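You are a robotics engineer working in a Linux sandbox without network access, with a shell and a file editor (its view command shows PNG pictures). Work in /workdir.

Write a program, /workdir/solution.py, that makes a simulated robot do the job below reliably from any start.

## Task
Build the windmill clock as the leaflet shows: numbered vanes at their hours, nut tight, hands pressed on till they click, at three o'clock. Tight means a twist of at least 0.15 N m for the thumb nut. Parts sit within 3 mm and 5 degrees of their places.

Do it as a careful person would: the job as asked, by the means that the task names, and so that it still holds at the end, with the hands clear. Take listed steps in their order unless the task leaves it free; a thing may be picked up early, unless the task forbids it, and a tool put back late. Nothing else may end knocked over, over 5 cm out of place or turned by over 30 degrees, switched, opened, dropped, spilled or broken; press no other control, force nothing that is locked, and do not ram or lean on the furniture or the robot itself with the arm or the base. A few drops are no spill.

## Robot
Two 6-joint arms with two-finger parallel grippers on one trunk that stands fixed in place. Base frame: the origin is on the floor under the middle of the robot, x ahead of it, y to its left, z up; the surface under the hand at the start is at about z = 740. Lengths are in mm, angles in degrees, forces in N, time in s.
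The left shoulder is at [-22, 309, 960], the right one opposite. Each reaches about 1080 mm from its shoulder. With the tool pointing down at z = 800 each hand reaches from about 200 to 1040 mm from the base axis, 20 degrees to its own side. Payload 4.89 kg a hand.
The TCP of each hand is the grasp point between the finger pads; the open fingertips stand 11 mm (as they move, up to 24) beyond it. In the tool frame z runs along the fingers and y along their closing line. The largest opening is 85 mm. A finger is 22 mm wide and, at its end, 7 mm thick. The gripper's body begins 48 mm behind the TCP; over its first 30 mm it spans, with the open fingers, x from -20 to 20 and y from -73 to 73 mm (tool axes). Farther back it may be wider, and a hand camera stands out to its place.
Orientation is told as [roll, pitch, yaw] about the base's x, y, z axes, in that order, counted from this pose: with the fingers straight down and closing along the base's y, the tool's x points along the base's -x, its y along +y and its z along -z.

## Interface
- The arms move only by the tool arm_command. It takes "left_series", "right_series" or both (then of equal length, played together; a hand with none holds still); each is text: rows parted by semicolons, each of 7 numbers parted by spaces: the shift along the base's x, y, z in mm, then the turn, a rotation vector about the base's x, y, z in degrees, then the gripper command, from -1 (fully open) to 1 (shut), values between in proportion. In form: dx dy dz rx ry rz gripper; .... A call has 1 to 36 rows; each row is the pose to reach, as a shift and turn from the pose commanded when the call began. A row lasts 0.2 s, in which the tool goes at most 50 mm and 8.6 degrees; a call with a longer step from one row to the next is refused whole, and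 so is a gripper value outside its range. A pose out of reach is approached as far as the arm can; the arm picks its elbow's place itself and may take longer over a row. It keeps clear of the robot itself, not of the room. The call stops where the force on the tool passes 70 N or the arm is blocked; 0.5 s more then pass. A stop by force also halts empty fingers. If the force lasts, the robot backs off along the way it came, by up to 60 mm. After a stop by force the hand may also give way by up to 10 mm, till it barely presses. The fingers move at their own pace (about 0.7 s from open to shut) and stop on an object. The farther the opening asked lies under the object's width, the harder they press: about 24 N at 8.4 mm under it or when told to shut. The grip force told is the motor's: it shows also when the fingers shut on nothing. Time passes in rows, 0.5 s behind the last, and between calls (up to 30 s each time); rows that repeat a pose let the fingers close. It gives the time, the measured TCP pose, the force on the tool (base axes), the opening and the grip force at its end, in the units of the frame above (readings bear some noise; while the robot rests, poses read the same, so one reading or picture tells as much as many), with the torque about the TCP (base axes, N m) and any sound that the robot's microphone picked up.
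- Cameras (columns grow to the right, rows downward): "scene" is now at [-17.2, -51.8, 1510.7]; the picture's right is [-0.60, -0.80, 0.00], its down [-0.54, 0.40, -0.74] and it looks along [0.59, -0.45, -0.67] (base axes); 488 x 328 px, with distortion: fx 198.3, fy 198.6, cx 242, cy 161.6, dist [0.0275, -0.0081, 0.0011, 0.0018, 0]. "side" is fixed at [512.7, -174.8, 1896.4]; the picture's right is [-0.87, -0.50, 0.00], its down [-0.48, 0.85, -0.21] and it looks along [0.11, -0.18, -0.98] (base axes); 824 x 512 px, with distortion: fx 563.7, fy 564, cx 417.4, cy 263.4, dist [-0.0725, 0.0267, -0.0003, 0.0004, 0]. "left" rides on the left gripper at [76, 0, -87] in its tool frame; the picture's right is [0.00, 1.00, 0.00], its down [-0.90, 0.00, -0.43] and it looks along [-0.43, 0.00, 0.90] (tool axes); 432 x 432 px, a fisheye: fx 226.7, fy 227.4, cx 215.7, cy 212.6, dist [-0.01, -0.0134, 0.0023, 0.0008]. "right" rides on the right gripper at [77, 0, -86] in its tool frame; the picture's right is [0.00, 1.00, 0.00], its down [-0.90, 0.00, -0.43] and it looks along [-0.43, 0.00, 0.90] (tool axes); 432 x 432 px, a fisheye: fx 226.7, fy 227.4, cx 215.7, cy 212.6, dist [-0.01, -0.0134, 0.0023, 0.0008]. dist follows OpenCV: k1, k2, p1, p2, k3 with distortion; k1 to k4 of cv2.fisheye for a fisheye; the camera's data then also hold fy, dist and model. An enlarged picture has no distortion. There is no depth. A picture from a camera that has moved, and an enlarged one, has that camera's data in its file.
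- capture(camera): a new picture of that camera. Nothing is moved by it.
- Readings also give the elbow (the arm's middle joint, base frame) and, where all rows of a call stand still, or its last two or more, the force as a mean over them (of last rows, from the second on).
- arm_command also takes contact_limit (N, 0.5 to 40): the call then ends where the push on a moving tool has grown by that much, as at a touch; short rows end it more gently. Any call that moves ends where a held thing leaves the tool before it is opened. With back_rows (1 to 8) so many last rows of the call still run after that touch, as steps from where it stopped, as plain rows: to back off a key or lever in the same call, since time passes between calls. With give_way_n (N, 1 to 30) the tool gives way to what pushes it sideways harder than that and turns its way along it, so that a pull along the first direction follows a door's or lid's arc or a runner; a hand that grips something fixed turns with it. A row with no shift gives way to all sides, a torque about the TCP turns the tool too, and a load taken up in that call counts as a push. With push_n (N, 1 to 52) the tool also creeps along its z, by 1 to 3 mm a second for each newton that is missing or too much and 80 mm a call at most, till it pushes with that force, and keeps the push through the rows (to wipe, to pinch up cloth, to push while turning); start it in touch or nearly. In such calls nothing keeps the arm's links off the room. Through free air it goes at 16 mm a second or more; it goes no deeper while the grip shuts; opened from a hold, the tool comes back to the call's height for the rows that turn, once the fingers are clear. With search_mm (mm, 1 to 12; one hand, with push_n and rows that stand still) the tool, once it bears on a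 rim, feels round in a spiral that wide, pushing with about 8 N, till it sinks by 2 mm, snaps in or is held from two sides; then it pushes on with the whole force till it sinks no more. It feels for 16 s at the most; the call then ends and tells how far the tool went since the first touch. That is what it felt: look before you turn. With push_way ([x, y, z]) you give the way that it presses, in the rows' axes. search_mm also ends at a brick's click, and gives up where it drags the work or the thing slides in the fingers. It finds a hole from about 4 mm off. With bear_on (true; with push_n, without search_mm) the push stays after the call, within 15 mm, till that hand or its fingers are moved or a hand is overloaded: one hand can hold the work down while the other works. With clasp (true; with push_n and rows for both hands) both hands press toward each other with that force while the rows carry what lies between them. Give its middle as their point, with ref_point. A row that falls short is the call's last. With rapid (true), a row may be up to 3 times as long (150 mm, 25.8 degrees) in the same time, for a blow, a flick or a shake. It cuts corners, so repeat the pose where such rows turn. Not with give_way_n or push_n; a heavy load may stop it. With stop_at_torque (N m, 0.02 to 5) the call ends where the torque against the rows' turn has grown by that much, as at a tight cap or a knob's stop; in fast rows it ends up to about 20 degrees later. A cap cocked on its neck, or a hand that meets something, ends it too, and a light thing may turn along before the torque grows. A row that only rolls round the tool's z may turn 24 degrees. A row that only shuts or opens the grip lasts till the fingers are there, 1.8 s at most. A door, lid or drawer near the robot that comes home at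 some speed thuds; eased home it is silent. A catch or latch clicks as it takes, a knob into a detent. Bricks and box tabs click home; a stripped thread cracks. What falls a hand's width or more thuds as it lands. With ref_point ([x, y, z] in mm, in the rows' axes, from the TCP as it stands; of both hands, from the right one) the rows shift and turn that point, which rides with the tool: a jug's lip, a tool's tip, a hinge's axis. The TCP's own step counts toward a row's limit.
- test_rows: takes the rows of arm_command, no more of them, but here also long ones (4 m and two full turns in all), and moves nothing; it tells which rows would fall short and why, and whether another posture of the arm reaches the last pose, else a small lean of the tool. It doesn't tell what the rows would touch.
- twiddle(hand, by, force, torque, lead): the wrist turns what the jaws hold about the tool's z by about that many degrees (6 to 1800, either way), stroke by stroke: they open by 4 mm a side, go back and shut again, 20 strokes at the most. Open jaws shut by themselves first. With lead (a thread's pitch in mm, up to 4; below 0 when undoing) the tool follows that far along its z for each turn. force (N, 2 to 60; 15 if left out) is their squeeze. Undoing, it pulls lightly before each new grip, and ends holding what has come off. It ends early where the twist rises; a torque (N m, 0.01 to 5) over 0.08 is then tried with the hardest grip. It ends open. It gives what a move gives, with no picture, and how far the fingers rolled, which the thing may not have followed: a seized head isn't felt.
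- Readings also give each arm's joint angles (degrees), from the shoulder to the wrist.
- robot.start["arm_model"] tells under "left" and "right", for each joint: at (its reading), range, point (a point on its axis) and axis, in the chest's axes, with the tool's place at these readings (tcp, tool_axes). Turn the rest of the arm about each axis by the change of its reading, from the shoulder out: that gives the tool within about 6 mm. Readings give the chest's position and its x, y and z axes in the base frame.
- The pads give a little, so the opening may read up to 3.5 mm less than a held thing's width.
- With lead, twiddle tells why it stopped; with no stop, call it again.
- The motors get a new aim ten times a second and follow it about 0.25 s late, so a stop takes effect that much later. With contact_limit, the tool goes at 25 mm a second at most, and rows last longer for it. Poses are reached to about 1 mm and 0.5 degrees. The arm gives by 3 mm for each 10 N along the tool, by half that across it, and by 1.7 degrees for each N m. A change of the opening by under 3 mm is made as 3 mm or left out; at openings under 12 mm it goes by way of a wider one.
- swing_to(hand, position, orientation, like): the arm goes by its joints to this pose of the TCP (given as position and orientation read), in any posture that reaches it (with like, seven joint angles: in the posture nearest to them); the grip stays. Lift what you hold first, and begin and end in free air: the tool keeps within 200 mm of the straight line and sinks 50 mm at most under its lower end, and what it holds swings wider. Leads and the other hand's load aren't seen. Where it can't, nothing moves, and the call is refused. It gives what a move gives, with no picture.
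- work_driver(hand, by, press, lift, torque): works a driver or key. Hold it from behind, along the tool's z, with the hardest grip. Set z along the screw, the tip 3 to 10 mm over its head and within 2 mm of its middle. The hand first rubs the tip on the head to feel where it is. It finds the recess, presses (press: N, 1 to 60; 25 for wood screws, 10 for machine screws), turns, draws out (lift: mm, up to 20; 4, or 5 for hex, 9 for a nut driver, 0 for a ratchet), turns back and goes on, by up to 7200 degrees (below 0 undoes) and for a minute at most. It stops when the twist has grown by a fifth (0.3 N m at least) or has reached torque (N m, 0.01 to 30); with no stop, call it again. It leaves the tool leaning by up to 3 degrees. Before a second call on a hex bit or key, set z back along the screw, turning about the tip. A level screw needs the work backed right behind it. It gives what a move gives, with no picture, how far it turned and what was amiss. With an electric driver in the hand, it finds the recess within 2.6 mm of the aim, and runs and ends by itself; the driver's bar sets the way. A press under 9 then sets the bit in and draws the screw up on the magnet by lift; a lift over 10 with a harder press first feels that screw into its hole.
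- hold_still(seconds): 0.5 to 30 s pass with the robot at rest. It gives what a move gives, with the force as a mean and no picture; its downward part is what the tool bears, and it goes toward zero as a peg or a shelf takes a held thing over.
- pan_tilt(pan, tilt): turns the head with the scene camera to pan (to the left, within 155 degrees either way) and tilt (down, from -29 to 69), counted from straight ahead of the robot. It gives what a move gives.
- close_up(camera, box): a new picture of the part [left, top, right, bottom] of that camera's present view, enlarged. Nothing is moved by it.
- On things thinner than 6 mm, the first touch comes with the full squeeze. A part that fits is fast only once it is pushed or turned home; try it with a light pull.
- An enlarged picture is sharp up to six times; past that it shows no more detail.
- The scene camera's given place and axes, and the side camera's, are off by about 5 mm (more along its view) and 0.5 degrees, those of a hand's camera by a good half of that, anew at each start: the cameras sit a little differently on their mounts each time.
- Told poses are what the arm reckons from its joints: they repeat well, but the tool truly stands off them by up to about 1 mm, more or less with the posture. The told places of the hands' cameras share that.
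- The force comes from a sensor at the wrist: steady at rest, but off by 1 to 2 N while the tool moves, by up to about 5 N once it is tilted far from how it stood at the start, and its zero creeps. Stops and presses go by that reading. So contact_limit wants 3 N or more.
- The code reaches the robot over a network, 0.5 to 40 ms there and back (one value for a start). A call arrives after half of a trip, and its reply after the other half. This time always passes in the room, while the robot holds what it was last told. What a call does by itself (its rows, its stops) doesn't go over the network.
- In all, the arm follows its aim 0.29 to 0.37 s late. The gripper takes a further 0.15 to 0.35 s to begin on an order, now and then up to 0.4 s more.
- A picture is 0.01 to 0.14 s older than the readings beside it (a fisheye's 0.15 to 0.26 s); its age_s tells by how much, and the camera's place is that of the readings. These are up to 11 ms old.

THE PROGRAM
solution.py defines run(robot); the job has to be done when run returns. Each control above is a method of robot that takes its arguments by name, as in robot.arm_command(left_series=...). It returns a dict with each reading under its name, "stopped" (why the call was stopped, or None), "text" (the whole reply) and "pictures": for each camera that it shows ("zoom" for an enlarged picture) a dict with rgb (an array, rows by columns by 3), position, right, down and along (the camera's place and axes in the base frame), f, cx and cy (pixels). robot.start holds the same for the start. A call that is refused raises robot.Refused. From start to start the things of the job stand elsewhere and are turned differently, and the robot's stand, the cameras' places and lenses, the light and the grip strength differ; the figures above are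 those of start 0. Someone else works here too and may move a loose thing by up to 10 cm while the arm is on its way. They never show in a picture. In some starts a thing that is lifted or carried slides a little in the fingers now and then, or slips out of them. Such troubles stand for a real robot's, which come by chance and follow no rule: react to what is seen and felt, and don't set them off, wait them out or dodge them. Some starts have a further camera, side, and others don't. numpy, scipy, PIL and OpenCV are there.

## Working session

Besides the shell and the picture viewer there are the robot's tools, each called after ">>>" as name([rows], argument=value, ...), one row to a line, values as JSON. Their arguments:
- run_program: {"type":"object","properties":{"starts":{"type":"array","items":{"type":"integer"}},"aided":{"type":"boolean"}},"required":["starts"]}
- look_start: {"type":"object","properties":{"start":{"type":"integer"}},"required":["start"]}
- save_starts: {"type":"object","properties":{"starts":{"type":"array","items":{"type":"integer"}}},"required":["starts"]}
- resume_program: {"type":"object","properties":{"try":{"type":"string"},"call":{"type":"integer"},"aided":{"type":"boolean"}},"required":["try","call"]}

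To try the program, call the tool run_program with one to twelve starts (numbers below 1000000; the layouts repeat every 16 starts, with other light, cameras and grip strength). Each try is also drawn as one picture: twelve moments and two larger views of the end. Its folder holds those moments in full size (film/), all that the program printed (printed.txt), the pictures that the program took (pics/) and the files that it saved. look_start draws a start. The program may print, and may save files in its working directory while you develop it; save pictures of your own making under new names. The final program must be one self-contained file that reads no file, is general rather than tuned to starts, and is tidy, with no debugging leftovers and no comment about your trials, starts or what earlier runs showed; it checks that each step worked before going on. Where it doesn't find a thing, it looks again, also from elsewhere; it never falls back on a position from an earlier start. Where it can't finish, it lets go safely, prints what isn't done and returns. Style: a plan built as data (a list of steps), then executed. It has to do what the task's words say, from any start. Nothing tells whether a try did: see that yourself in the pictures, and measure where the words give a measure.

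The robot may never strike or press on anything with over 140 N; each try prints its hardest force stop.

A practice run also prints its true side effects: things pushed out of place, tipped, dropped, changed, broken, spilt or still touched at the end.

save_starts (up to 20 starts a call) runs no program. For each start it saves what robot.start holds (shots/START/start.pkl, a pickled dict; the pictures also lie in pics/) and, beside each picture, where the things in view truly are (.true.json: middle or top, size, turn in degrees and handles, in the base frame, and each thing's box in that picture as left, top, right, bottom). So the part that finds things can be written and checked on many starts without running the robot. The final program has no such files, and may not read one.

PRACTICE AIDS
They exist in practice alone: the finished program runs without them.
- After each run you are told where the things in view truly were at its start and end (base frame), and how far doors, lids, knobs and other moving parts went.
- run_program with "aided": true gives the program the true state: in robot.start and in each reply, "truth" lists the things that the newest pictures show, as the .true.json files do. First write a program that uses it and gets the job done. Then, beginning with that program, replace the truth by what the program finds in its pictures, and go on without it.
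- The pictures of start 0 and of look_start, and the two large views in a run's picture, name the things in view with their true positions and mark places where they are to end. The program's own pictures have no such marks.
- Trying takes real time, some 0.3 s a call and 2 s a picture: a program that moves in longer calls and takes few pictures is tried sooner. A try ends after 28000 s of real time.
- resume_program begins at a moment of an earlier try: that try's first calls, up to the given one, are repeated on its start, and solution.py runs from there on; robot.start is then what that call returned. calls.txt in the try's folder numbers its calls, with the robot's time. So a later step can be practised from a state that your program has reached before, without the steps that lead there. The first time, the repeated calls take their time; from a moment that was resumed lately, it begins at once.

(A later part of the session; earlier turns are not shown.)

```bash
cd /workdir && cat src/a_head.py src/b_shapes.py
```

```text
"""Builds the windmill clock: vanes, hub cover, thumb nut, hour hand and minute hand.

Parts are found by fitting their edges in the hand cameras' pictures. Each is picked up, measured
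again in the fingers, set on its place under a force limit and checked before the next step begins.
Lengths are in mm and angles in degrees; a pose is a 4 x 4 matrix in the robot's base frame.
"""
import functools
import itertools
from collections import Counter, namedtuple

import cv2
import numpy as np
from scipy.spatial import ConvexHull, KDTree
from scipy.spatial.transform import Rotation

# What to do, in the leaflet's order: a method of Job, the kind of part and the hour at which it points.
Step = namedtuple("Step", "action kind hour", defaults=(None, None))
PLAN = [
    Step("look_round"),
    Step("draw_frame_near"),
    Step("set_vane", "III", 3),
    Step("set_vane", "VI", 6),
    Step("set_vane", "IX", 9),
    *(Step("set_vane", "plain", hour) for hour in (1, 2, 4, 5, 7, 8, 10, 11)),
    Step("check_parts"),
    Step("set_cover", "cover", 12),
    Step("start_nut", "nut", 12),
    Step("check_parts"),
    Step("tighten_nut", "nut", 12),
    Step("press_hand", "hour hand", 3),
    Step("press_hand", "minute hand", 12),
    Step("put_frame_back"),
    Step("check_parts"),
]

TABLE = 740.0          # rough height of the table top
BOARD_THICKNESS = 9.0
FULL_OPENING = 85.0


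class Trouble(Exception):
    """A step did not go as planned; it may be tried again."""


# ---------------------------------------------------------------- poses

def rigid(rotation=np.eye(3), place=(0, 0, 0)):
    pose = np.eye(4)
    pose[:3, :3], pose[:3, 3] = rotation, place
    return pose


def turn(x=0.0, y=0.0, z=0.0):
    """The pose that turns by this rotation vector."""
    return rigid(Rotation.from_rotvec([x, y, z], degrees=True).as_matrix())


def shift(x=0.0, y=0.0, z=0.0):
    return rigid(place=(x, y, z))


def level(x, y, z, yaw=0.0):
    return shift(x, y, z) @ turn(z=yaw)


def nudged(pose, change):
    """The pose shifted by change[:3] and turned about its own origin by change[3:], base axes."""
    return rigid(turn(*change[3:])[:3, :3] @ pose[:3, :3], pose[:3, 3] + change[:3])


def difference(pose, start):
    """The change that nudges start to pose."""
    spin = Rotation.from_matrix(pose[:3, :3] @ start[:3, :3].T).as_rotvec(degrees=True)
    return np.r_[pose[:3, 3] - start[:3, 3], spin]


def apply(pose, points):
    return np.asarray(points, float) @ pose[:3, :3].T + pose[:3, 3]


def lean(pose):
    """How far the pose's z axis is from the vertical, up or down."""
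    return np.degrees(np.arccos(np.clip(abs(pose[..., 2, 2]), 0, 1)))


def heading(pose):
    return np.degrees(np.arctan2(pose[1, 0], pose[0, 0]))


def wrapped(angle, period=360.0):
    return (angle + period / 2) % period - period / 2


def unit(vectors):
    return vectors / np.maximum(norm(vectors, axis=-1, keepdims=True), 1e-9)


inv, norm = np.linalg.inv, np.linalg.norm
DOWN = turn(y=180)     # the tool with its fingers straight down, closing along the base's y


# ---------------------------------------------------------------- shapes

class Shape:
    """A thing as points along its edges, round shafts (foot, head, radius) and convex lumps."""

    def __init__(self, points=(), tangents=(), shafts=(), lumps=()):
        self.points, self.tangents = np.reshape(points, (-1, 3)), np.reshape(tangents, (-1, 3))
        self.shafts, self.lumps = list(shafts), list(lumps)

    def __add__(self, other):
        return Shape(np.vstack([self.points, other.points]),
                     np.vstack([self.tangents, other.tangents]),
                     self.shafts + other.shafts, self.lumps + other.lumps)

    def at(self, pose):
        shafts = [(apply(pose, foot), apply(pose, head), r) for foot, head, r in self.shafts]
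        back = inv(pose)
        return Shape(apply(pose, self.points), self.tangents @ pose[:3, :3].T, shafts,
                     [planes @ back for planes in self.lumps])

    def clearance(self, points):
        """About how near the points come to the lumps; below zero if one is inside."""
        return min((points @ planes[:, :3].T + planes[:, 3]).max(1).min(initial=np.inf)
                   for planes in self.lumps)

    def surface(self):
        """Points on its edges and all over its upper faces."""
        def inside(points):
            return np.any([(points @ planes[:, :3].T + planes[:, 3]).max(1) < 0 for planes in self.lumps], axis=0)

        x, y, z = self.points.T
        grid = np.array(list(itertools.product(np.arange(x.min(), x.max(), 6), np.arange(y.min(), y.max(), 6),
                                               np.unique(z.round(1)))))
        return np.vstack([self.points, grid[inside(grid - (0, 0, 0.2)) & ~inside(grid + (0, 0, 0.2))]])

    def hides(self, points, eye):
        hidden = np.zeros(len(points), bool)
        for planes in self.lumps:
            outside = points @ planes[:, :3].T + planes[:, 3] + 0.15
            rate = (eye - points) @ planes[:, :3].T + 1e-9
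            crossing = -outside / rate
            hidden |= (np.where(rate < 0, crossing, 0).max(1).clip(0)
                       < np.where(rate > 0, crossing, 1).min(1).clip(None, 1))
        return hidden

    def edges(self, eye):
        """The points and tangents of the edges and shaft outlines that face the eye."""
        points, tangents = [self.points], [self.tangents]
        for foot, head, radius in self.shafts:
            axis = unit(head - foot)
            toward = eye - foot - axis * np.dot(eye - foot, axis)
            sine = min(radius / max(norm(toward), 1e-6), 1)
            count = int(norm(head - foot) / 1.5)
            stem = foot + np.outer((np.arange(count) + 0.5) / count, head - foot)
            for side in (-1, 1):
                aside = side * np.sqrt(1 - sine ** 2) * np.cross(axis, unit(toward))
                points.append(stem + radius * (sine * unit(toward) + aside))
                tangents.append(np.tile(axis, (count, 1)))
        points, tangents = np.vstack(points), np.vstack(tangents)
        seen = ~self.hides(points, eye)
        return points[seen], tangents[seen]


def joined(shapes):
    return sum(shapes, Shape())


def circle(radius, corners=96):
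    angles = np.arange(corners) * 2 * np.pi / corners
    return radius * np.c_[np.cos(angles), np.sin(angles)]


def mirrored(half):
    """An outline from its half on one side of the x axis."""
    return np.array(half + [(x, -y) for x, y in half[::-1] if y])


def rectangle(x, y):
    return mirrored([(-x, y), (x, y)])


def rim(outline, z, step=2.5):
    loop = np.c_[np.vstack([outline, outline[:1]]), np.full(len(outline) + 1, z)]
    sides = np.diff(loop, axis=0)
    ends = np.cumsum(norm(sides, axis=1))
    count = max(10, round(ends[-1] / step))
    along = (np.arange(count) + 0.5) * ends[-1] / count
    side = np.searchsorted(ends, along)
    tangents = unit(sides[side])
    return Shape(loop[side + 1] - tangents * (ends[side] - along)[:, None], tangents)


def lump(corners):
    return Shape(lumps=[np.unique(ConvexHull(corners).equations.round(6), axis=0)])


def block(outline, bottom, top):
    return lump([(x, y, z) for x, y in outline for z in (bottom, top)])


def slab(outline, bottom, top, step=2.5):
    return rim(outline, bottom, step) + rim(outline, top, step) + block(outline, bottom, top)


def shaft(radius, bottom, top):
    return (block(circle(radius, 24 if radius > 5 else 8), bottom, top)
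            + Shape(shafts=[(np.array([0, 0, bottom]), np.array([0, 0, top]), radius)]))


def disc(radius, bottom, top, step=2.5):
    return shaft(radius, bottom, top) + rim(circle(radius), bottom, step) + rim(circle(radius), top, step)


def hole(radius, z, x=0.0):
    return rim(circle(radius) + (x, 0), z, 1.5)


def fingertip(width):
    """How far the fingertips stand beyond the TCP at this opening."""
    return np.interp(width, [0, 20, 30, 40, 50, 65, 85], [23.8, 24, 23.3, 22.2, 20.7, 17.5, 11])


@functools.lru_cache(None)
def gripper(width):
    """The fingers, their links and the body in the tool frame, with points on the outer corners."""
    half, tip = width / 2, fingertip(width)
    pad = [(half, tip), (half + 7, tip), (half + 14, tip - 20), (half + 14, tip - 38), (half, tip - 38)]
    links = [(half + 6, tip - 32), (half + 20, tip - 32), (half + 31, -48), (12, -48)]
    shape = block(rectangle(20, 73), -78, -48) + rim(rectangle(20, 73), -48, 10)
    for side in (-1, 1):
        shape += lump([(x, side * y, z) for x in (-11, 11) for y, z in pad])
        shape += lump([(x, side * y, z) for x in (-19, 19) for y, z in links])
        shape += rim(rectangle(11, 3.5) + (0, side * (half + 3.5)), tip, 2)
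    return shape


CAMERA_HOUSING = slab(rectangle(40, 25) + (60, 0), -115, -68, 10)
VANE = (slab(mirrored([(-59.9, 6.9), (54.1, 24), (56.2, 23.8), (58.1, 22.8), (59.4, 21.1), (59.8, 19)]), 0, 8.8)
        + hole(2.85, 8.8, -49) + hole(2.85, 8.8, 18))
COVER = disc(55.7, 0, 5.1, 4) + disc(19.9, 5.1, 15.2) + hole(4.35, 15.2)
NUT = slab(circle(13.5, 12), 0, 10, 1.4) + hole(4.3, 10)
HUB = shaft(9, 0, 8.5) + rim(circle(9), 0, 1.5) + rim(circle(9), 9.2, 1.5)
HOUR_HAND = HUB + hole(3.05, 8.5) + slab(mirrored([(0, 2.3), (51.9, 9), (74.2, 0)]), 0, 1.3)
MINUTE_HAND = HUB + hole(2, 8.5) + slab(mirrored([(0, 2.6), (75.6, 6.1), (108.2, 0)]), 0, 1.3)
SPINDLE_TOP = 75.0
RIM_RADIUS, DIAL_RADIUS = 117.8, 153.0        # of the wheel, and of the vanes' ends
THREAD_LENGTH, THREAD_PITCH = 7.7, 1.25       # the nut's way down the spindle, and for each turn
BOARD_SIZE = np.array([350.0, 900.0])
BOARD = slab(rectangle(*BOARD_SIZE / 2), -BOARD_THICKNESS, 0, 6)


def clock_frame():
    """The wheel with its pins and spindle: origin on the board, x toward twelve o'clock."""
    inner, outer = circle(102.6, 24), circle(RIM_RADIUS, 24)
    shape = disc(53.5, 0, 20, 4) + shaft(4, 20, 55) + disc(2.85, 57, 67.5, 1) + shaft(1.75, 67.5, SPINDLE_TOP)
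    shape += joined(rim(circle(radius), z, 5) for radius in (101.6, RIM_RADIUS) for z in (1, 20))
    shape += joined(block([inner[k], outer[k], outer[k - 1], inner[k - 1]], 1, 20) for k in range(24))
    shape += joined(slab(mirrored([(50, 6), (104, 6)]), 4, 17.5, 4).at(turn(z=a)) for a in (0, 120, 240))
    pin = shaft(2.4, 20, 24.6) + rim(circle(2.4), 20) + rim(circle(1.15), 28)
    return shape + joined(pin.at(turn(z=a) @ shift(r)) for a in range(0, 360, 30) for r in (43, 110))


FRAME = clock_frame()
NUMERALS = {  # strokes from bottom to top, as places along the line of writing
    "III": [(-6.5, -6.5), (0, 0), (6.5, 6.5)],
    "VI": [(-3.7, -9), (-3.7, 1.6), (8.3, 8.3)],
    "IX": [(-8.3, -8.3), (-1.6, 9), (9, -1.6)],
}


Grasp = namedtuple("Grasp", "cost tool width opening")
STYLES = ([(0, 1.5, 16, 0), (0, 1.5, 9, 6), (0, 3, 9, 12), (0, 4.5, 9, 24)]     # roll, gap, room, cost
          + [(roll, 4, 12, 25 + abs(roll)) for roll in (-18, -12, -6, 6, 12, 18)])


@functools.lru_cache(None)
def tilted_tool(roll, pitch):
    return turn(x=roll) @ turn(y=pitch) @ DOWN


def grasps(foot, width, height, cost=0.0, touch=0.0, pitches=(*range(-30, 55, 6), -9, 9)):
    """Tool poses in a part's frame that grip two sides which rise from the foot, and meet them at x = touch.

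    The tool may pitch about the closing line and roll across it. The higher fingertip stays by a gap
    over the foot, and the fingers come down with some room to spare.
    """
    found = []
    for pitch, (roll, gap, room, extra) in itertools.product(pitches, STYLES):
        sine = np.sin(np.radians(pitch))
        middle = gap + 11 * abs(sine)
        if middle - touch * sine < height - 3.4:
            tips = foot @ shift(z=middle - width / 2 * np.sin(np.radians(abs(roll)))) @ tilted_tool(roll, pitch)
            found.append(Grasp(cost + extra + 0.3 * abs(pitch), tips @ shift(z=-fingertip(width)),
                               round(width), round(width) + room))
    return found


def vane_grasps(x):
    """A vane tapers: the pads' corners hold it toward its wide end, or, less surely, their edges if steep."""
    cost = 0.25 * abs(x - 15)
    return (grasps(level(x, 0, 0), 35.3 + 0.3 * x, 8.8, cost, 11)
            + grasps(level(x, 0, 0, 180), 35.3 + 0.3 * x, 8.8, cost, -11)
            + grasps(level(x, 0, 0, 180), 32.3 + 0.3 * x, 8.8, cost + 40, 11, (48, 54)))


def hub_grasps(yaw):
    """A hand is held by its hub; a finger may stand over its blade."""
    blade = 1.5 * bool(yaw % 180)
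    return [grasp for x in (0, -4, 4, -7, 7)
            for grasp in grasps(turn(z=yaw) @ shift(x, 0, blade), 18, 9.3 - blade, 5 * blade + 2 * abs(x), -x)]


def nut_grasps(yaw):
    return [grasp for x in (0, -5, 5) for grasp in grasps(turn(z=yaw + 15) @ shift(x), 26, 10, 2 * abs(x), -x)]


class Model:
    """A kind of part.

    face is the height of its plainest outline and symmetry the turn after which it looks the same.
    seat is where it sits on the wheel when it points at twelve, hover the height at which it is lined up
    with the seat, and most_lean how far the tool may lean there. dark are points at which it is black.
    """

    def __init__(self, shape, face, symmetry, seat, hover, most_lean, grasps, dark=()):
        self.shape, self.face, self.symmetry, self.dark = shape, face, symmetry, dark
        self.seat, self.rise, self.most_lean = seat, hover - seat[2, 3], most_lean
        self.grasps = list(itertools.chain(*grasps))
        self.costs, self.tools = np.array([g.cost for g in self.grasps]), np.array([g.tool for g in self.grasps])


def hand_model(shape, height):
    length = shape.points[:, 0].max()
    dark = np.vstack([hole(5.5, 0).points[::3], np.linspace((12, 0, 0), (0.85 * length, 0, 0), 12)])
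    return Model(shape, 0.7, 360, shift(z=height), 82, 13, map(hub_grasps, YAWS), dark)


YAWS = range(0, 360, 30)
VANE_MODEL = Model(VANE, 8.8, 360, shift(92, 0, 20), 38, 19, map(vane_grasps, range(-39, 43, 9)))
MODELS = {
    **{name: VANE_MODEL for name in (*NUMERALS, "plain")},
    "cover": Model(COVER, 5.1, 30, shift(z=29.8), 82, 19, (grasps(level(0, 0, 5.1, yaw), 40, 10) for yaw in YAWS)),
    "nut": Model(NUT, 10, 30, shift(z=45), 82, 13, map(nut_grasps, YAWS)),
    "hour hand": hand_model(HOUR_HAND, 57.4),
    "minute hand": hand_model(MINUTE_HAND, 68),
}


class Part:
    """A part and its pose; score tells how well it was seen."""

    def __init__(self, kind, pose, score=1.0):
        self.kind, self.pose, self.score, self.model = kind, pose, score, MODELS[kind]

    @property
    def points(self):
        return apply(self.pose, self.model.shape.points)

    @property
    def surface(self):
        return apply(self.pose, self.model.shape.surface)

    @property
    def middle(self):
        points = self.model.shape.points
        return apply(self.pose, (points.min(0) + points.max(0)) / 2)

    def is_at(self, other):
        """Whether the two can only be the same thing."""
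        turned = abs(wrapped(heading(self.pose) - heading(other.pose), self.model.symmetry))
        if self.model is not other.model:
            return norm((self.pose - other.pose)[:3, 3]) < 6
        return norm((self.middle - other.middle)[:2]) < (30 if turned < 20 else 12)


def seat(kind, hour):
    return turn(z=-30 * hour) @ MODELS[kind].seat
```

```bash
cd /workdir && cat src/c_vision.py
```

```text
# ---------------------------------------------------------------- pictures

Match = namedtuple("Match", "score pose")
# How far a fitted pose may stray from its guess: shifts along x, y, z and turns about them.
FIXED = np.full(6, 0.01)
FLAT = np.array([30, 30, 0.01, 0.01, 0.01, 30])
LEVEL = np.array([30, 30, 10, 0.01, 0.01, 30])
FREE = np.array([30, 30, 4, 12, 12, 30])
MOUNT = np.array([3, 3, 7, 0.4, 0.4, 0.4])


def best_of(matches):
    return max(matches, key=lambda match: match.score, default=Match(0.0, np.eye(4)))


class Camera:
    """Takes enlarged pictures; mount is how the camera truly sits, relative to its told place."""

    def __init__(self, robot, name):
        self.robot, self.name, self.mount = robot, name, np.eye(4)
        self.native = robot.start["pictures"][name]
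        self.size = np.array(self.native["rgb"].shape[1::-1])

    def picture(self, place=None, points=None, hand=Shape()):
        """A picture of the whole view, or of these points as the camera sees them from its place."""
        low, high = np.zeros(2), self.size
        if points is not None:
            local = apply(inv(place), points)
            slope = norm(local[:, :2], axis=1) / np.maximum(local[:, 2], 1)
            spread = np.arctan(slope).clip(0, 0.95) if self.native["model"] == "fisheye" else slope
            pixels = (unit(local[:, :2]) * spread[:, None] * self.native["f"]
                      + (self.native["cx"], self.native["cy"])).clip(0, self.size)
            half = np.maximum(np.ptp(pixels, axis=0) / 2 + 6, 40)
            middle = ((pixels.min(0) + pixels.max(0)) / 2)
            low, high = (middle - half).clip(0), np.minimum(middle + half, self.size)
        reply = self.robot.close_up(camera=self.name, box=[int(v) for v in (*low, *high)])
        return Picture(reply["pictures"]["zoom"], self, hand)


def told_place(data):
    return rigid(np.transpose([data["right"], data["down"], data["along"]]), data["position"])


class Picture:
    """A picture without distortion; hand is the shape of the gripper that stands in its way."""

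    def __init__(self, data, camera, hand):
        self.colours = cv2.GaussianBlur(data["rgb"].astype(np.float32), (0, 0), 0.8)
        self.told, self.camera, self.hand = told_place(data), camera, hand
        self.focal, self.middle = data["f"], np.array([data["cx"], data["cy"]]) - 0.25     # to pixel centres

    @property
    def place(self):
        return self.told @ self.camera.mount

    def project(self, points):
        local = apply(inv(self.place), points)
        return local[..., :2] / np.maximum(local[..., 2:], 1) * self.focal + self.middle

    def shows(self, points):
        pixels = self.project(points)
        shown = ((pixels > 2) & (pixels < np.subtract(self.colours.shape[1::-1], 3))).all(-1)
        shown[shown] = ~self.hand.hides(points[shown], self.place[:3, 3])
        return shown

    def sample(self, pixels):
        return cv2.remap(self.colours, pixels.astype(np.float32), None, cv2.INTER_LINEAR,
                         borderMode=cv2.BORDER_REPLICATE)

    def edges_across(self, pixels, normals, reach):
        """Edges on a line across each pixel: their offsets and strengths from 0 to 1."""
        offsets = np.arange(-np.ceil(reach) - 2, np.ceil(reach) + 3)
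        line = pixels[:, None] + offsets[:, None] * normals[:, None]
        aside = 1.5 * normals[:, None, ::-1] * (1, -1)
        before, on, after = (self.sample(line + k * aside) for k in (-1, 0, 1))
        profile = (before + on + after) / 3
        slope = norm(profile[:, 2:] - profile[:, :-2], axis=-1) / 2
        low, peak, high = slope[:, :-2], slope[:, 1:-1], slope[:, 2:]
        drift = norm(after - before, axis=-1)[:, 2:-2] / 3
        faint = 1.8 + 0.012 * profile[:, 2:-2].mean(-1)
        strength = (peak ** 2 - 2 * drift ** 2).clip(0) / (peak ** 2 + faint ** 2)
        fine = 0.5 * (low - high) / np.minimum(low - 2 * peak + high, -1e-6)
        return offsets[2:-2] + fine.clip(-1, 1), strength * (peak >= low) * (peak > high)


class Trace:
    """The edges that one picture shows near those of a shape, within reach (mm) of them."""

    def __init__(self, picture, shape, pose, reach, others):
        eye = picture.place[:3, 3]
        points, tangents = shape.edges(apply(inv(pose), eye))
        placed = apply(pose, points)
        seen = picture.shows(placed)
        seen[seen] = ~others.hides(placed[seen], eye)
        self.picture, self.points, self.share = picture, points[seen], seen.mean()
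        if seen.any():
            self.pixels = picture.project(placed[seen])
            along = picture.project(apply(pose, self.points + tangents[seen])) - self.pixels
            scale = picture.focal / np.median(norm(placed[seen] - eye, axis=1))
            self.normals = unit(along)[:, ::-1] * (1, -1)
            self.weights = (norm(along, axis=1) / scale).clip(0, 1)
            self.reach = max(reach * scale, 3)
            self.offsets, self.strengths = picture.edges_across(self.pixels, self.normals, self.reach)

    def gaps(self, pose, spread):
        """How far the edges found lie from the shape's, and how likely each is the right one."""
        moved = ((self.picture.project(apply(pose, self.points)) - self.pixels) * self.normals).sum(1)
        gaps = self.offsets - moved[:, None]
        return gaps, self.strengths * np.exp(-0.5 * (gaps / spread) ** 2)

    def equations(self, pose, spread):
        """Weighted rows for a change of the pose and of the camera's mount, and their right side."""
        gaps, likely = self.gaps(pose, spread)
        total = likely.sum(1) + 1e-9
        place, placed = self.picture.place, apply(pose, self.points)
        local = apply(inv(place), placed)
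        slope = np.c_[self.normals, -(self.normals * local[:, :2]).sum(1) / local[:, 2]]
        slope *= self.picture.focal / local[:, 2:]
        pull = slope @ place[:3, :3].T
        rows = np.c_[pull, np.radians(np.cross(placed - pose[:3, 3], pull)),
                     -slope, -np.radians(np.cross(local, slope))]
        weight = np.sqrt(self.weights * total / (total + 0.3)) / (0.5 + spread)
        return rows * weight[:, None], (likely * gaps).sum(1) / total * weight


def fit(shape, guess, pictures, slack, reach, others=Shape(), calibrate=False):
    """Moves the shape from the guess until its edges lie on those in the pictures.

    The score is the share of its edges found there. With calibrate, the camera's mount is fitted too.
    """
    pose, camera = guess, pictures[0].camera
    firmness = 1 / np.r_[slack[:5], FIXED[5] if shape is COVER else slack[5], MOUNT]     # the cover is round
    free = 12 if calibrate else 6
    for near, rounds in ((reach, 8), (reach / 4, 4), (0, 3)):
        traces = [Trace(picture, shape, pose, near, others) for picture in pictures]
        traces = [trace for trace in traces if len(trace.points) >= 8]
        if sum(max(trace.share, len(trace.points) / 400) for trace in traces) < 0.2:
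            return Match(0.0, guess)
        for progress in np.linspace(1, 0, rounds):
            rows, sides = zip(*(t.equations(pose, (t.reach / 2.5) ** progress) for t in traces))
            drift = np.r_[difference(pose, guess), difference(camera.mount, np.eye(4))]
            rows = np.vstack([*rows, np.diag(firmness)])[:, :free]
            change = np.linalg.solve(rows.T @ rows, rows.T @ np.r_[(*sides, -drift * firmness)])
            pose = nudged(pose, change[:6])
            if calibrate:
                camera.mount = camera.mount @ nudged(np.eye(4), change[6:])
    found = np.concatenate([trace.gaps(pose, 1.0)[1].max(1) for trace in traces])
    return Match(np.average(found, weights=np.concatenate([t.weights for t in traces])), pose)


def flatten(pictures, plane, half, pixel):
    """What the pictures show of a plane around its origin; rows go along its x, columns along y."""
    x, y = np.meshgrid(*(np.arange(-h, h + pixel / 2, pixel) for h in half), indexing="ij")
    points = apply(plane, np.stack([x, y, 0 * x], -1))
    image, known = np.zeros((*x.shape, 3), np.float32), np.zeros(x.shape, bool)
    for picture in pictures:
        new = ~known
        new[new] = picture.shows(points[new])
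        image[new], known = picture.sample(picture.project(points))[new], known | new
    return image, known


def sightings(shape, face, pictures, plane, half, pixel, turns=range(0, 360, 5), count=6, dark=()):
    """Likely poses of a shape that lies on the plane, by the outline that it has at the height face.

    At the points dark, if any, the shape is darker than what lies around it.
    """
    image, known = flatten(pictures, plane @ shift(z=face), half, pixel)
    tone = np.log(cv2.GaussianBlur(image, (0, 0), 0.7) + 25)
    dx, dy = (cv2.Sobel(tone, cv2.CV_32F, *order) / 8 for order in ((0, 1), (1, 0)))
    xx, xy, yy = (cv2.GaussianBlur((a * b).sum(-1), (0, 0), 0.8) for a, b in ((dx, dx), (dx, dy), (dy, dy)))
    known = cv2.erode(known.astype(np.float32), np.ones((7, 7)))
    points, tangents = shape.edges(np.array([0, 0, 1e4]))
    chosen = np.flatnonzero((abs(points[:, 2] - face) < 1) & (abs(tangents[:, 2]) < 0.5))
    chosen = chosen[::1 + len(chosen) // 70]
    points, ways = points[chosen], np.degrees(np.arctan2(tangents[chosen, 1], tangents[chosen, 0]))
    middle = points.mean(0) * (1, 1, 0)
    margin = int(norm(points - middle, axis=1).max() / pixel) + 2
    fields = []
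    for angle in np.radians(np.arange(0, 180, 15)):
        c, s = np.cos(angle), np.sin(angle)
        across = s * s * xx - 2 * s * c * xy + c * c * yy
        field = (4 * across - 3 * (xx + yy)).clip(0) / (across + 0.025 ** 2) * known
        field = cv2.dilate(field.astype(np.float32), np.ones((3, 3)))
        fields.append(np.pad(cv2.GaussianBlur(field, (0, 0), 0.8), margin))
    darkness = cv2.morphologyEx(tone.max(-1), cv2.MORPH_BLACKHAT, np.ones((int(26 / pixel) | 1,) * 2))
    darkness = np.pad((darkness / 0.35).clip(0, 1), margin)

    def mean_under(layers, spots, yaw):
        steps = np.rint(apply(turn(z=yaw), spots - middle) / pixel).astype(int) + margin
        return sum(layer[row:row + len(known), column:column + known.shape[1]]
                   for layer, (row, column, _) in zip(layers, steps)) / len(steps)

    scores = np.array([mean_under([fields[round(way / 15) % 12] for way in ways + yaw], points, yaw)
                       * (mean_under(itertools.repeat(darkness), dark, yaw) if len(dark) else 1) for yaw in turns])
    best, found = scores.max(0), []
    while len(found) < count and best.max() > 0.3:
        row, column = np.unravel_index(best.argmax(), best.shape)
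        yaw = turns[scores[:, row, column].argmax()]
        pose = plane @ level(row * pixel - half[0], column * pixel - half[1], 0, yaw) @ shift(*-middle)
        found.append(Match(best.max(), pose))
        cv2.circle(best, (int(column), int(row)), int(20 / pixel), 0, -1)
    return found


def numeral(pictures, pose):
    """Reads a vane's numeral; one without is "plain"."""
    image, known = flatten(pictures, pose @ shift(42, 0, 9), (15, 16), 0.5)
    grey = image.mean(-1)[:, ::-1]
    paper = cv2.morphologyEx(grey, cv2.MORPH_CLOSE, np.ones((1, 17)))
    ink = (1 - (grey + 5) / (paper + 5)).astype(np.float32)
    if known.mean() < 0.9:
        return None
    if np.percentile(ink, 90) < 0.15:
        return "plain"
    likeness = {}
    for name, strokes in NUMERALS.items():
        pattern = np.zeros((51, 55), np.float32)
        for bottom, top in strokes:
            cv2.line(pattern, (round(27 + 2 * bottom), 3), (round(27 + 2 * top), 47), 1, 5)
        pattern = cv2.GaussianBlur(pattern, (0, 0), 1.2)
        likeness[name] = cv2.matchTemplate(ink, pattern, cv2.TM_CCOEFF_NORMED).max()
    best = max(likeness, key=likeness.get)
    return best if likeness[best] > 0.55 else None
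```

```bash
cd /workdir && cat src/d_arm.py src/e_scene.py
```

```text
# ---------------------------------------------------------------- arms

Posture = namedtuple("Posture", "spare roll bearing forearm")


class Arm:
    """One arm: its reach, its straight moves, its gripper and its camera."""

    WRIST_LIMIT = 166.0    # the last joint is kept this near the middle of its range
    SPARE_REACH = 9.0
    LOWEST_WRIST = TABLE + 120

    def __init__(self, link, side):
        self.link, self.side = link, side
        model = link.robot.start["arm_model"][side]
        joints = np.array(model["point"]) + link.reading["chest position"]
        across = np.array(model["axis"][1])
        flat = joints - np.outer(joints @ across, across)
        self.base = joints[0]
        self.offset = np.dot(joints[6] - joints[0], across)
        self.length = norm(flat[3] - flat[1]) + norm(flat[4] - flat[3])
        self.knuckle = norm((flat[6] - flat[5])[:2])
        self.hand_length = model["point"][5][2] - model["tcp"][2]
        self.aim = self.pose
        self.opening = FULL_OPENING
        self.camera = Camera(link.robot, side)
        self.lens = inv(self.pose) @ told_place(self.camera.native)
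        self.calibrated = False

    def read(self, name):
        return self.link.reading[f"{self.side}_{name}"]

    @property
    def pose(self):
        spin = Rotation.from_euler("xyz", self.read("orientation"), degrees=True).as_matrix()
        return rigid(spin, self.read("position")) @ DOWN

    @property
    def width(self):
        return self.read("width")

    def posture(self, poses):
        """For tool poses: the reach to spare, the hand's roll, the arm's bearing and the forearm's end."""
        along, camera_side = poses[..., :3, 2], poses[..., :3, 0]
        wrist = poses[..., :3, 3] - self.hand_length * along - self.base
        radius = np.maximum(norm(wrist[..., :2], axis=-1), abs(self.offset) + 1)
        bearing = np.arctan2(wrist[..., 1], wrist[..., 0]) - np.arcsin(self.offset / radius)
        across = np.stack([-np.sin(bearing), np.cos(bearing), 0 * bearing], -1)
        outward = unit(np.cross(along, across))
        knuckle = wrist - self.knuckle * outward - self.offset * across
        stretch = norm(knuckle, axis=-1)
        roll = np.arctan2((np.cross(outward, camera_side) * along).sum(-1),
                          -(outward * camera_side).sum(-1))
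        height = np.minimum(wrist[..., 2], knuckle[..., 2]) + self.base[2]
        spare = np.min([self.length - stretch, stretch - 180, height - self.LOWEST_WRIST], axis=0)
        return Posture(spare, np.degrees(roll), np.degrees(bearing), knuckle + self.base)

    def reaches(self, poses, spare=SPARE_REACH, wrist=WRIST_LIMIT):
        posture = self.posture(poses)
        return (posture.spare >= spare) & (abs(posture.roll) <= wrist)

    def line(self, start, end, step=45.0):
        """Poses from start to end, a row apart; the wrist turns the way that its range allows."""
        def split(pose):
            axis = np.cross([0, 0, -1], pose[:3, 2])
            tilt, posture = unit(axis) * lean(pose), self.posture(pose)
            return tilt, heading(turn(*-tilt) @ pose @ DOWN), posture.roll + posture.bearing

        (tilt0, yaw0, round0), (tilt1, yaw1, round1) = split(start), split(end)
        spin = round1 - round0 + wrapped(yaw1 - yaw0 - (round1 - round0))
        travel = end[:3, 3] - start[:3, 3]
        count = 1 + int(max(norm(travel) / step, np.hypot(spin, norm(tilt1 - tilt0)) / 7.8))
        return [shift(*(start[:3, 3] + s * travel)) @ turn(*(tilt0 + s * (tilt1 - tilt0)))
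                @ turn(z=yaw0 + s * spin) @ DOWN for s in np.arange(1, count + 1) / count]

    def follow(self, poses, **options):
        """Goes through the poses, one a row. Returns why it stopped early, or None."""
        poses = list(poses) + [poses[-1]]
        command = 1 - 2 * np.clip(self.opening / FULL_OPENING, 0, 1)
        while poses:
            rows = [difference(pose, self.aim) for pose in poses[:36]]
            rows = list(itertools.takewhile(lambda row: norm(row[3:]) < 150, rows))
            text = "; ".join(" ".join(f"{v:.3f}" for v in (*row, command)) for row in rows)
            stopped = self.link.call("arm_command", **{f"{self.side}_series": text}, **options)
            done, poses = poses[:len(rows)], poses[len(rows):]
            if stopped:
                way = [nudged(start, s * difference(end, start))
                       for start, end in zip([self.aim] + done, done) for s in np.linspace(0, 1, 17)]
                nearest = min(way, key=lambda pose: norm(difference(pose, self.pose)))
                self.aim = nearest if "row's line" in stopped else self.pose
                return stopped
            off = difference(self.pose, done[-1])
            fell_short = norm(off[:3]) > 6 + 0.7 * norm(self.read("wrist_force")) or norm(off[3:]) > 3
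            self.aim = self.pose if fell_short else done[-1]
        return None

    def move(self, *targets, step=45.0, **options):
        poses = [self.aim]
        for target in targets:
            if abs(difference(target, poses[-1])).max() > 0.05:
                poses += self.line(poses[-1], target, step)
        return self.follow(poses[1:] or poses, **options)

    def within_reach(self, pose):
        """The pose, drawn toward the arm's base as far as needed."""
        short = max(self.SPARE_REACH / 2 - self.posture(pose).spare, 0)
        return shift(*unit((self.base - pose[:3, 3]) * (1, 1, 0)) * 1.2 * short) @ pose

    def travel(self, pose, height):
        """Up to this height at least, across and down to the pose."""
        height = max(height, min(self.aim[2, 3], pose[2, 3]))
        above = [self.within_reach(shift(z=max(height - p[2, 3], 0)) @ p) for p in (self.aim, pose)]
        if self.move(*above, pose):
            raise Trouble(f"the {self.side} arm met something on its way")

    def set_opening(self, opening):
        self.opening = opening
        command = 1 - 2 * np.clip(opening / FULL_OPENING, 0, 1)
        self.link.call("arm_command", **{f"{self.side}_series": f"0 0 0 0 0 0 {command:.3f}"})

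    def picture(self, points=None):
        if self.link.last != "hold_still":
            self.link.call("hold_still", seconds=0.5)
            if norm(difference(self.pose, self.aim)[:3]) > 1.5 + 0.55 * norm(self.read("wrist_force")):
                self.aim = self.pose       # at rest and unloaded, the tool stands where it is aimed
        return self.camera.picture(self.pose @ self.lens, points, gripper(round(self.width)).at(self.pose))


class Link:
    """The robot's controls, with the newest readings and what has been heard."""

    def __init__(self, robot):
        self.robot, self.reading, self.last, self.heard = robot, robot.start, None, ""

    @property
    def clicked(self):
        return "snap" in self.heard or "click" in self.heard

    def call(self, control, **arguments):
        try:
            self.reading = getattr(self.robot, control)(**arguments)
        except self.robot.Refused as refusal:
            raise Trouble(f"{control} was refused: {refusal}") from None
        self.last = control
        self.heard += f" {self.reading.get('heard') or ''}"
        return self.reading["stopped"]


# ---------------------------------------------------------------- where things are

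def box(centre, *half):
    """The corners of a box around a point, or around a pose's origin."""
    corners = np.array(list(itertools.product(*((-h, h) for h in half))), float)
    return apply(centre, corners) if np.ndim(centre) == 2 else corners + centre


def around(points, margin):
    return (points[::5, None] + box(np.zeros(3), margin, margin, 0)).reshape(-1, 3)


class Scene:
    """What is known of the board, the wheel and the loose parts, and how it is found out."""

    HAND_CORNERS = np.array([(x, y, z, 1) for x, y in rectangle(25, 73) for z in (-48, -240)]
                            + [(105, y, -90, 1) for y in (-25, 25)]).T
    BEYOND = 150.0             # no part of an arm goes farther beyond the board's right end, toward the wall
    FOREARM = 53.0             # half of its thickness
    TRAVEL_HEIGHT = 125.0      # of the TCP over the board: the fingers clear the spindle
    FOUND = 0.55               # the least score of a part that counts as seen
    WHEEL_FOUND = 0.4
    STATIONS = [(0, -330, 0), (0, 330, 0), (0, 0, 0),      # x, y and yaw on the board, to survey from
                (40, -440, 90), (40, 440, 90), (0, -150, 90), (0, 150, 90)]

    def __init__(self, link):
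        self.link, self.arms = link, [Arm(link, "right"), Arm(link, "left")]
        self.board = self.wheel = self.working = None
        self.mounted = [("plain", 12)]     # kinds and hours; the vane for twelve comes mounted
        self.loose = []
        self.leads = []                    # places at which a part went missing
        self.ghosts = []                   # parts that were not there on a closer look

    @property
    def clock(self):
        return FRAME + joined(MODELS[kind].shape.at(seat(kind, hour)) for kind, hour in self.mounted)

    @property
    def seated(self):
        return [Part(kind, self.wheel @ seat(kind, hour)) for kind, hour in self.mounted]

    def mount(self, kind, hour):
        """Notes that a part which was loose now belongs to the clock."""
        self.mounted.append((kind, hour))
        self.loose = [part for part in self.loose if not (part.kind == kind and part.is_at(self.seated[-1]))]

    def heights(self, points, margin=0.0):
        """How high the points are over the board, widened by the margin, or over the table."""
        local = apply(inv(self.board), points)
        return local[..., 2] + BOARD_THICKNESS * (abs(local[..., :2]) > BOARD_SIZE / 2 + margin).any(-1)

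    def strain(self, arm, tools):
        """What tool poses cost: more where the hand nears the leaflet or the wall, infinite out of bounds."""
        corners = (inv(self.board) @ tools @ self.HAND_CORNERS)[..., :2, :]
        behind = corners[..., 0, :].max(-1) - BOARD_SIZE[0] / 2
        beside = -corners[..., 1, :].min(-1) - BOARD_SIZE[1] / 2
        forearm = self.FOREARM - apply(inv(self.board), arm.posture(tools).forearm)[..., 1] - BOARD_SIZE[1] / 2
        allowed = arm.reaches(tools) & (np.maximum(beside, forearm) < self.BEYOND)
        return np.where(allowed, 1.5 * (behind - 15).clip(0) + 0.3 * (beside - 70).clip(0), np.inf)

    def travel(self, arm, pose):
        """Moves the empty hand to the pose, once the other arm is out of the way."""
        if self.working is not arm:
            self.park(self.arms[arm is self.arms[0]])
            self.working = arm
        arm.travel(pose, self.board[2, 3] + self.TRAVEL_HEIGHT)

    def park(self, arm):
        pose = level(*arm.base[:2] * (1, 0.85) + (380, 0), TABLE + 290) @ DOWN
        if abs(difference(pose, arm.aim)).max() > 5:
            arm.travel(pose, TABLE + 200)

    def viewpoint(self, arm, target, distance, yaws, least_tilt=0):
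        """The best pose from which the arm's camera looks down on the target, and its cost."""
        outward = np.cross((0, 0, -1), unit((target - arm.base) * (1, 1, 0)))
        options = list(itertools.product(range(least_tilt, 41, 10), enumerate(yaws)))
        back = shift(*-arm.lens[:3, 3] - distance * unit(np.array([-0.14, 0, 1])))
        poses = np.array([shift(*target) @ turn(*outward * tilt) @ turn(z=yaw) @ DOWN @ back
                          for tilt, (_, yaw) in options])
        costs = [tilt + 2 * rank for tilt, (rank, _) in options] + self.strain(arm, poses)
        return costs.min(), poses[costs.argmin()]

    def view(self, target, distance, yaws=None, arm=None, least_tilt=0):
        """Brings a hand's camera over the target. Returns that arm."""
        choices = []
        for each in [arm] if arm else self.arms:
            near = heading(each.aim @ DOWN) + np.array([0, 40, -40, 80, -80, 130, -130, 180])
            cost, pose = self.viewpoint(each, target, distance, near if yaws is None else yaws, least_tilt)
            cost += 0.05 * norm(target - each.base) + 15 * (each is not self.working)
            choices.append((cost, pose, each))
        cost, pose, arm = min(choices, key=lambda choice: choice[0])
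        if cost == np.inf:
            raise Trouble(f"no camera gets a view of {target.round()}")
        if not arm.calibrated:
            self.calibrate(arm)
        self.travel(arm, pose)
        return arm

    # ------------------------------------------------------------ the wheel

    def spot_wheel(self):
        """Finds the wheel roughly, from wherever the cameras are; else from other places."""
        head, plane = Camera(self.link.robot, "scene"), level(700, -100, TABLE + BOARD_THICKNESS)
        for pan in (None, 0, -45, 45):
            if pan is not None:
                self.link.call("pan_tilt", pan=pan, tilt=45)
                for arm, side in zip(self.arms, (-1, 1)):
                    arm.travel(level(450, side * (350 - abs(pan) * 3), TABLE + 330) @ DOWN, TABLE + 300)
            whole = head.picture()
            cameras = [lambda points: head.picture(whole.told, points)] + [a.picture for a in self.arms]
            for picture, closer in zip([whole, None, None], cameras):
                for rough in sightings(self.clock, 20, [picture or closer(None)], plane, (450, 800), 4, count=3):
                    match = self.search_wheel([closer(box(rough.pose, 170, 170, 20))], rough.pose, 40)
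                    if match.score > self.WHEEL_FOUND:
                        self.wheel = self.board = match.pose
                        return
        raise Trouble("the clock frame is nowhere to be seen")

    def search_wheel(self, pictures, near, reach):
        clock = self.clock
        guesses = sightings(clock, 20, pictures, near, (130 + reach, 130 + reach), 2, count=3)
        score, pose = best_of(fit(clock, shift(z=z) @ guess.pose, pictures, LEVEL, 6)
                              for guess in guesses for z in (-10, 0, 10))
        hours = round(wrapped(heading(near) - heading(pose)) / 30)
        unturned = fit(clock, pose @ turn(z=30 * hours), pictures, LEVEL, 3)
        if unturned.score > score - 0.06:      # a full wheel looks much the same at every hour
            score, pose = unturned
        return Match(score, level(*pose[:2, 3], near[2, 3], heading(pose)))

    def find_wheel(self, arm=None):
        """Looks for the wheel around the place where it was."""
        for distance, tilt in ((300, 0), (400, 10)):
            viewer = self.view(self.wheel[:3, 3], distance, arm=arm, least_tilt=tilt)
            match = self.search_wheel([viewer.picture(box(self.wheel, 200, 240, 20))], self.wheel, 130)
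            if match.score > self.WHEEL_FOUND:
                self.wheel = match.pose
                return
        raise Trouble("the clock frame is not where it was")

    def calibrate(self, arm):
        """Finds how the camera sits on the hand, from several views of the wheel."""
        arm.calibrated = True
        try:
            self.find_wheel(arm)
            pictures = []
            for distance, yaw, tilt in ((260, 0, 0), (190, 100, 0), (210, 0, 30), (190, -100, 0)):
                yaw += arm.posture(arm.aim).bearing
                self.view(apply(self.wheel, (0, 0, 20)), distance, [yaw, yaw + 25, yaw - 25], arm, tilt)
                pictures += [arm.picture(box(self.wheel @ shift(z=20), h, h, 10)) for h in (125, 55)]
            self.adjust(arm.camera, pictures)
        except Trouble:
            arm.calibrated, arm.camera.mount = False, np.eye(4)
            raise

    def adjust(self, camera, pictures):
        clock, trials = self.clock, []
        for depth in (-12, -6, 0, 6, 12):
            camera.mount = shift(z=depth)
            trials.append((fit(clock, self.wheel, pictures[::2], LEVEL, 7, calibrate=True), camera.mount))
        match, camera.mount = max(trials, key=lambda trial: trial[0].score)
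        start = level(*match.pose[:2, 3], self.wheel[2, 3], heading(match.pose))
        wheel = fit(clock, start, pictures, LEVEL * (1, 1, 0.2, 1, 1, 1), 3, calibrate=True).pose
        if min(fit(clock, wheel, [picture], FIXED, 0).score for picture in pictures) < 0.3:
            raise Trouble(f"the {camera.name} camera could not be calibrated")
        self.wheel, self.board = wheel, shift(z=wheel[2, 3] - self.board[2, 3]) @ self.board

    def track_wheel(self, pictures, others=Shape()):
        """Takes the wheel's pose anew from pictures in which it is about where it was.

        Others hide a part of it and cast shadows on the rest: then less of it has to show.
        """
        clock = self.clock
        match = fit(clock, self.wheel, pictures, FLAT, 5, others)
        if match.score < self.FOUND:
            moves = [turn(z=yaw) for yaw in (-8, -4, 4, 8)] + [shift(*step) for step in circle(7, 6)]
            guesses = [match.pose] + [self.wheel @ move for move in moves]
            match = best_of([match] + [fit(clock, guess, pictures, FLAT, 5, others) for guess in guesses])
        if match.score < self.WHEEL_FOUND - 0.1 * bool(others.lumps):
            raise Trouble("the wheel is not where it was")
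        self.wheel = match.pose

    def is_seated(self, kind, hour, pictures, rise=0.0):
        """Whether the pictures show this part on its seat, or by rise above it."""
        model, place = MODELS[kind], shift(z=rise) @ self.wheel @ seat(kind, hour)
        above = joined(MODELS[other].shape.at(self.wheel @ seat(other, at)) for other, at in self.mounted
                       if MODELS[other].seat[2, 3] > model.seat[2, 3])
        guesses = [place @ turn(z=yaw) for yaw in ((0,) if model.symmetry == 360 else (-10, 0, 10))]
        flat, free = (best_of(fit(model.shape, guess, pictures, slack, 3, above) for guess in guesses)
                      for slack in (FLAT, FREE))
        seen = free if free.score > flat.score + 0.15 else flat
        off, lifted = difference(seen.pose, place), apply(seen.pose - place, model.shape.points)[:, 2].max()
        return (seen.score > 0.45 and norm(off[:2]) < 2.5 and off[2] < 2 and lifted < 4.5
                and (model.symmetry < 360 or abs(off[5]) < 4))

    def amiss(self):
        """The mounted parts that none of several views shows on their seats."""
        doubtful = self.mounted[1:]
        for yaw in (0, 120, -120):
            if doubtful:
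                yaws = heading(self.wheel) + yaw + np.array([0, 30, -30, 60, -60])
                arm = self.view(apply(self.wheel, (0, 0, 30)), 250, yaws, least_tilt=20 * (yaw == 0))
                self.track_wheel([arm.picture(box(self.wheel @ shift(z=25), 150, 150, 0))])
                doubtful = [place for place in doubtful if not self.confirms(arm, *place)]
        return doubtful

    def confirms(self, arm, kind, hour):
        part = Part(kind, self.wheel @ seat(kind, hour))
        pictures = [arm.picture(around(part.points, 10))]
        return (self.is_seated(kind, hour, pictures)
                and (kind not in NUMERALS or numeral(pictures, part.pose) in (kind, None)))

    # ------------------------------------------------------------ loose parts

    def from_spindle(self, points):
        """How near to the spindle the points come, seen from above."""
        return norm(points[..., :2] - self.wheel[:2, 3], axis=-1).min(-1)

    def on_wheel(self, part):
        return self.from_spindle(part.points) < DIAL_RADIUS + 7

    def on_spindle(self, part):
        return self.from_spindle(part.pose[None, :3, 3]) < 6

    def locate(self, guess, pictures):
        """Fits a part near the guess: lying flat, else leaning on the board's edge, else on other things."""
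        shape, eye, pivot = guess.model.shape, pictures[0].place[:3, 3], guess.middle
        pictures = [picture for picture in pictures if picture.shows(guess.points).mean() > 0.1] or pictures
        flat = shift(*pivot) @ turn(z=heading(guess.pose)) @ shift(*-apply(inv(guess.pose), pivot))
        crowded = self.on_wheel(guess) or any(
            not part.is_at(guess) and KDTree(part.points[:, :2]).query(guess.points[:, :2])[0].min() < 2
            for part in self.loose)

        def raised(pose, height):
            return shift(*(pivot - eye) * height / (pivot - eye)[2]) @ pose

        def resting(pose, height=0, margin=0):
            for _ in range(2):
                pose = raised(pose, height - self.heights(apply(pose, shape.points), margin).min())
            return pose

        def tilted(*angles):
            return [shift(*pivot) @ turn(*angle * way) @ shift(*-pivot) @ flat
                    for angle in angles for way in circle(1, 8)]

        def likely(match, stage):
            points = apply(match.pose, shape.points)
            sunk, afloat = -self.heights(points, -2.5).min(), self.heights(points, 2.5).min() * (not crowded)
            doubt = 0.04 * stage + 0.03 * max(sunk - 2, afloat - 2, 0) + 0.004 * max(lean(match.pose) - 20, 0)
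            return Match(match.score - doubt, match.pose)

        top = self.board[2, 3] - flat[2, 3]
        board = BOARD.at(shift(z=-1.5) @ self.board)
        beside_rim = RIM_RADIUS - 8 < self.from_spindle(guess.points) < DIAL_RADIUS + 20
        roof = self.clock.at(self.wheel) if beside_rim else Shape()
        stages = [(FLAT, board + roof, [raised(flat, top), raised(flat, top - BOARD_THICKNESS)]),
                  (FREE, board, [guess.pose] + [resting(pose) for pose in tilted(8, 20, 35)])]
        if crowded:
            stages.append((FREE, board, [resting(pose, h) for pose in [flat] + tilted(15) for h in (10, 20, 32, 50)]))
        best = Match(0.0, guess.pose)
        for stage, (slack, others, starts) in enumerate(stages):
            if best.score < 0.8:
                best = best_of([best] + [likely(fit(shape, start, pictures, slack, 4, others), stage)
                                         for start in starts])
        kind = numeral(pictures, best.pose) if guess.model is VANE_MODEL else guess.kind
        afloat = self.heights(apply(best.pose, shape.points), -2.5).min() > 0 and not crowded
        pose = resting(best.pose, margin=-2.5) if afloat else best.pose
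        return Part(kind or guess.kind, pose, best.score - 0.12 * (kind is None))

    def sighted(self, kind, pictures, plane, half, count):
        model = MODELS[kind]
        turns = range(0, model.symmetry, 5)
        return [Part(kind, pose, score) for score, pose in
                sightings(model.shape, model.face, pictures, plane, half, 1.3, turns, count, model.dark)]

    def recognise(self, pictures, plane, half, kinds):
        """The loose parts of these kinds that the pictures show around the plane's origin."""
        vanes = any(MODELS[kind] is VANE_MODEL for kind in kinds)
        guesses = self.sighted("plain", pictures, plane, half, 20) if vanes else []
        for kind in kinds:
            if MODELS[kind] is not VANE_MODEL:
                guesses += self.sighted(kind, pictures, plane, half, 5)
        mounted, found = self.seated, []
        for guess in sorted(guesses, key=lambda part: -part.score):
            sure = [part for part in mounted + found if part.score > 0.75]
            if guess.score > 0.45 and not any(guess.is_at(part) for part in sure):
                found.append(self.locate(guess, pictures))
                found[-1].score -= 0.1 * sum(found[-1].is_at(ghost) for ghost in self.ghosts)
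        found = sorted(found, key=lambda part: -part.score)
        return [part for k, part in enumerate(found) if part.score > self.FOUND
                and not any(part.is_at(other) for other in mounted + found[:k])]

    def survey(self, x, y, yaw):
        """Notes the loose parts around this place on the board."""
        wanted = Counter(kind for kind, _ in {step[1:] for step in PLAN if step.kind} - set(self.mounted))
        plane, half = self.board @ level(x, y, 0, yaw), (220, 270)
        arm = self.view(plane[:3, 3], 500, heading(plane) + np.array([0, 180, 30, -30]))
        tiles = [arm.picture(box(plane @ shift(*corner), 115, 140, 0)) for corner in rectangle(105, 130)]
        edges = fit(BOARD, self.board, tiles, FLAT, 15)
        if edges.score > 0.5 and abs(y) > 250:
            self.board = edges.pose
        found = self.recognise(tiles, plane, half, list(wanted))
        found += [part for part in self.loose if not any(part.is_at(other) for other in found)
                  and (self.on_spindle(part) or (abs(apply(inv(plane), part.middle)[:2]) + 50 > half).any())]
        found.sort(key=lambda part: -part.score)
        self.loose = [part for k, part in enumerate(found)
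                      if [other.kind for other in found[:k]].count(part.kind) < wanted[part.kind]]

    def examine(self, part, arm):
        """Looks at a loose part from the hand over it. Returns it as it is now, or None if it is gone."""
        pictures = [arm.picture(around(part.points, 18))]
        seen = self.locate(part, pictures)
        if seen.score < 0.7:
            plane = level(*part.middle[:2], part.pose[2, 3])
            others = [self.locate(guess, pictures) for guess in self.sighted(part.kind, pictures, plane, (80, 80), 3)]
            seen = max([seen] + [other for other in others if norm(other.middle - part.middle) < 30],
                       key=lambda each: each.score)
        if seen.score < self.FOUND:
            self.ghosts.append(part)
            self.lose(part)
            return None
        self.loose = [other for other in self.loose if other is not part and not other.is_at(seen)] + [seen]
        return seen

    def inspect(self, part):
        """Examines a loose part from straight above; what no camera gets a view of is no part of the clock."""
        try:
            return self.examine(part, self.view(part.middle, 280))
        except Trouble:
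            self.ghosts.append(part)
            self.lose(part)
            raise

    def lose(self, part):
        self.loose.remove(part)
        self.leads.append(part.middle)

    def find(self, kind):
        """Follows the leads, then searches the whole board, until a loose part of this kind is known."""
        while self.leads:
            self.survey(*apply(inv(self.board), self.leads.pop())[:2].clip(-350, 350) * (0.3, 1), 0)
        for station in self.STATIONS:
            if any(part.kind == kind for part in self.loose):
                return
            self.survey(*station)
        if not any(part.kind == kind for part in self.loose):
            self.ghosts.clear()
            raise Trouble(f"no {kind} is to be seen")
```

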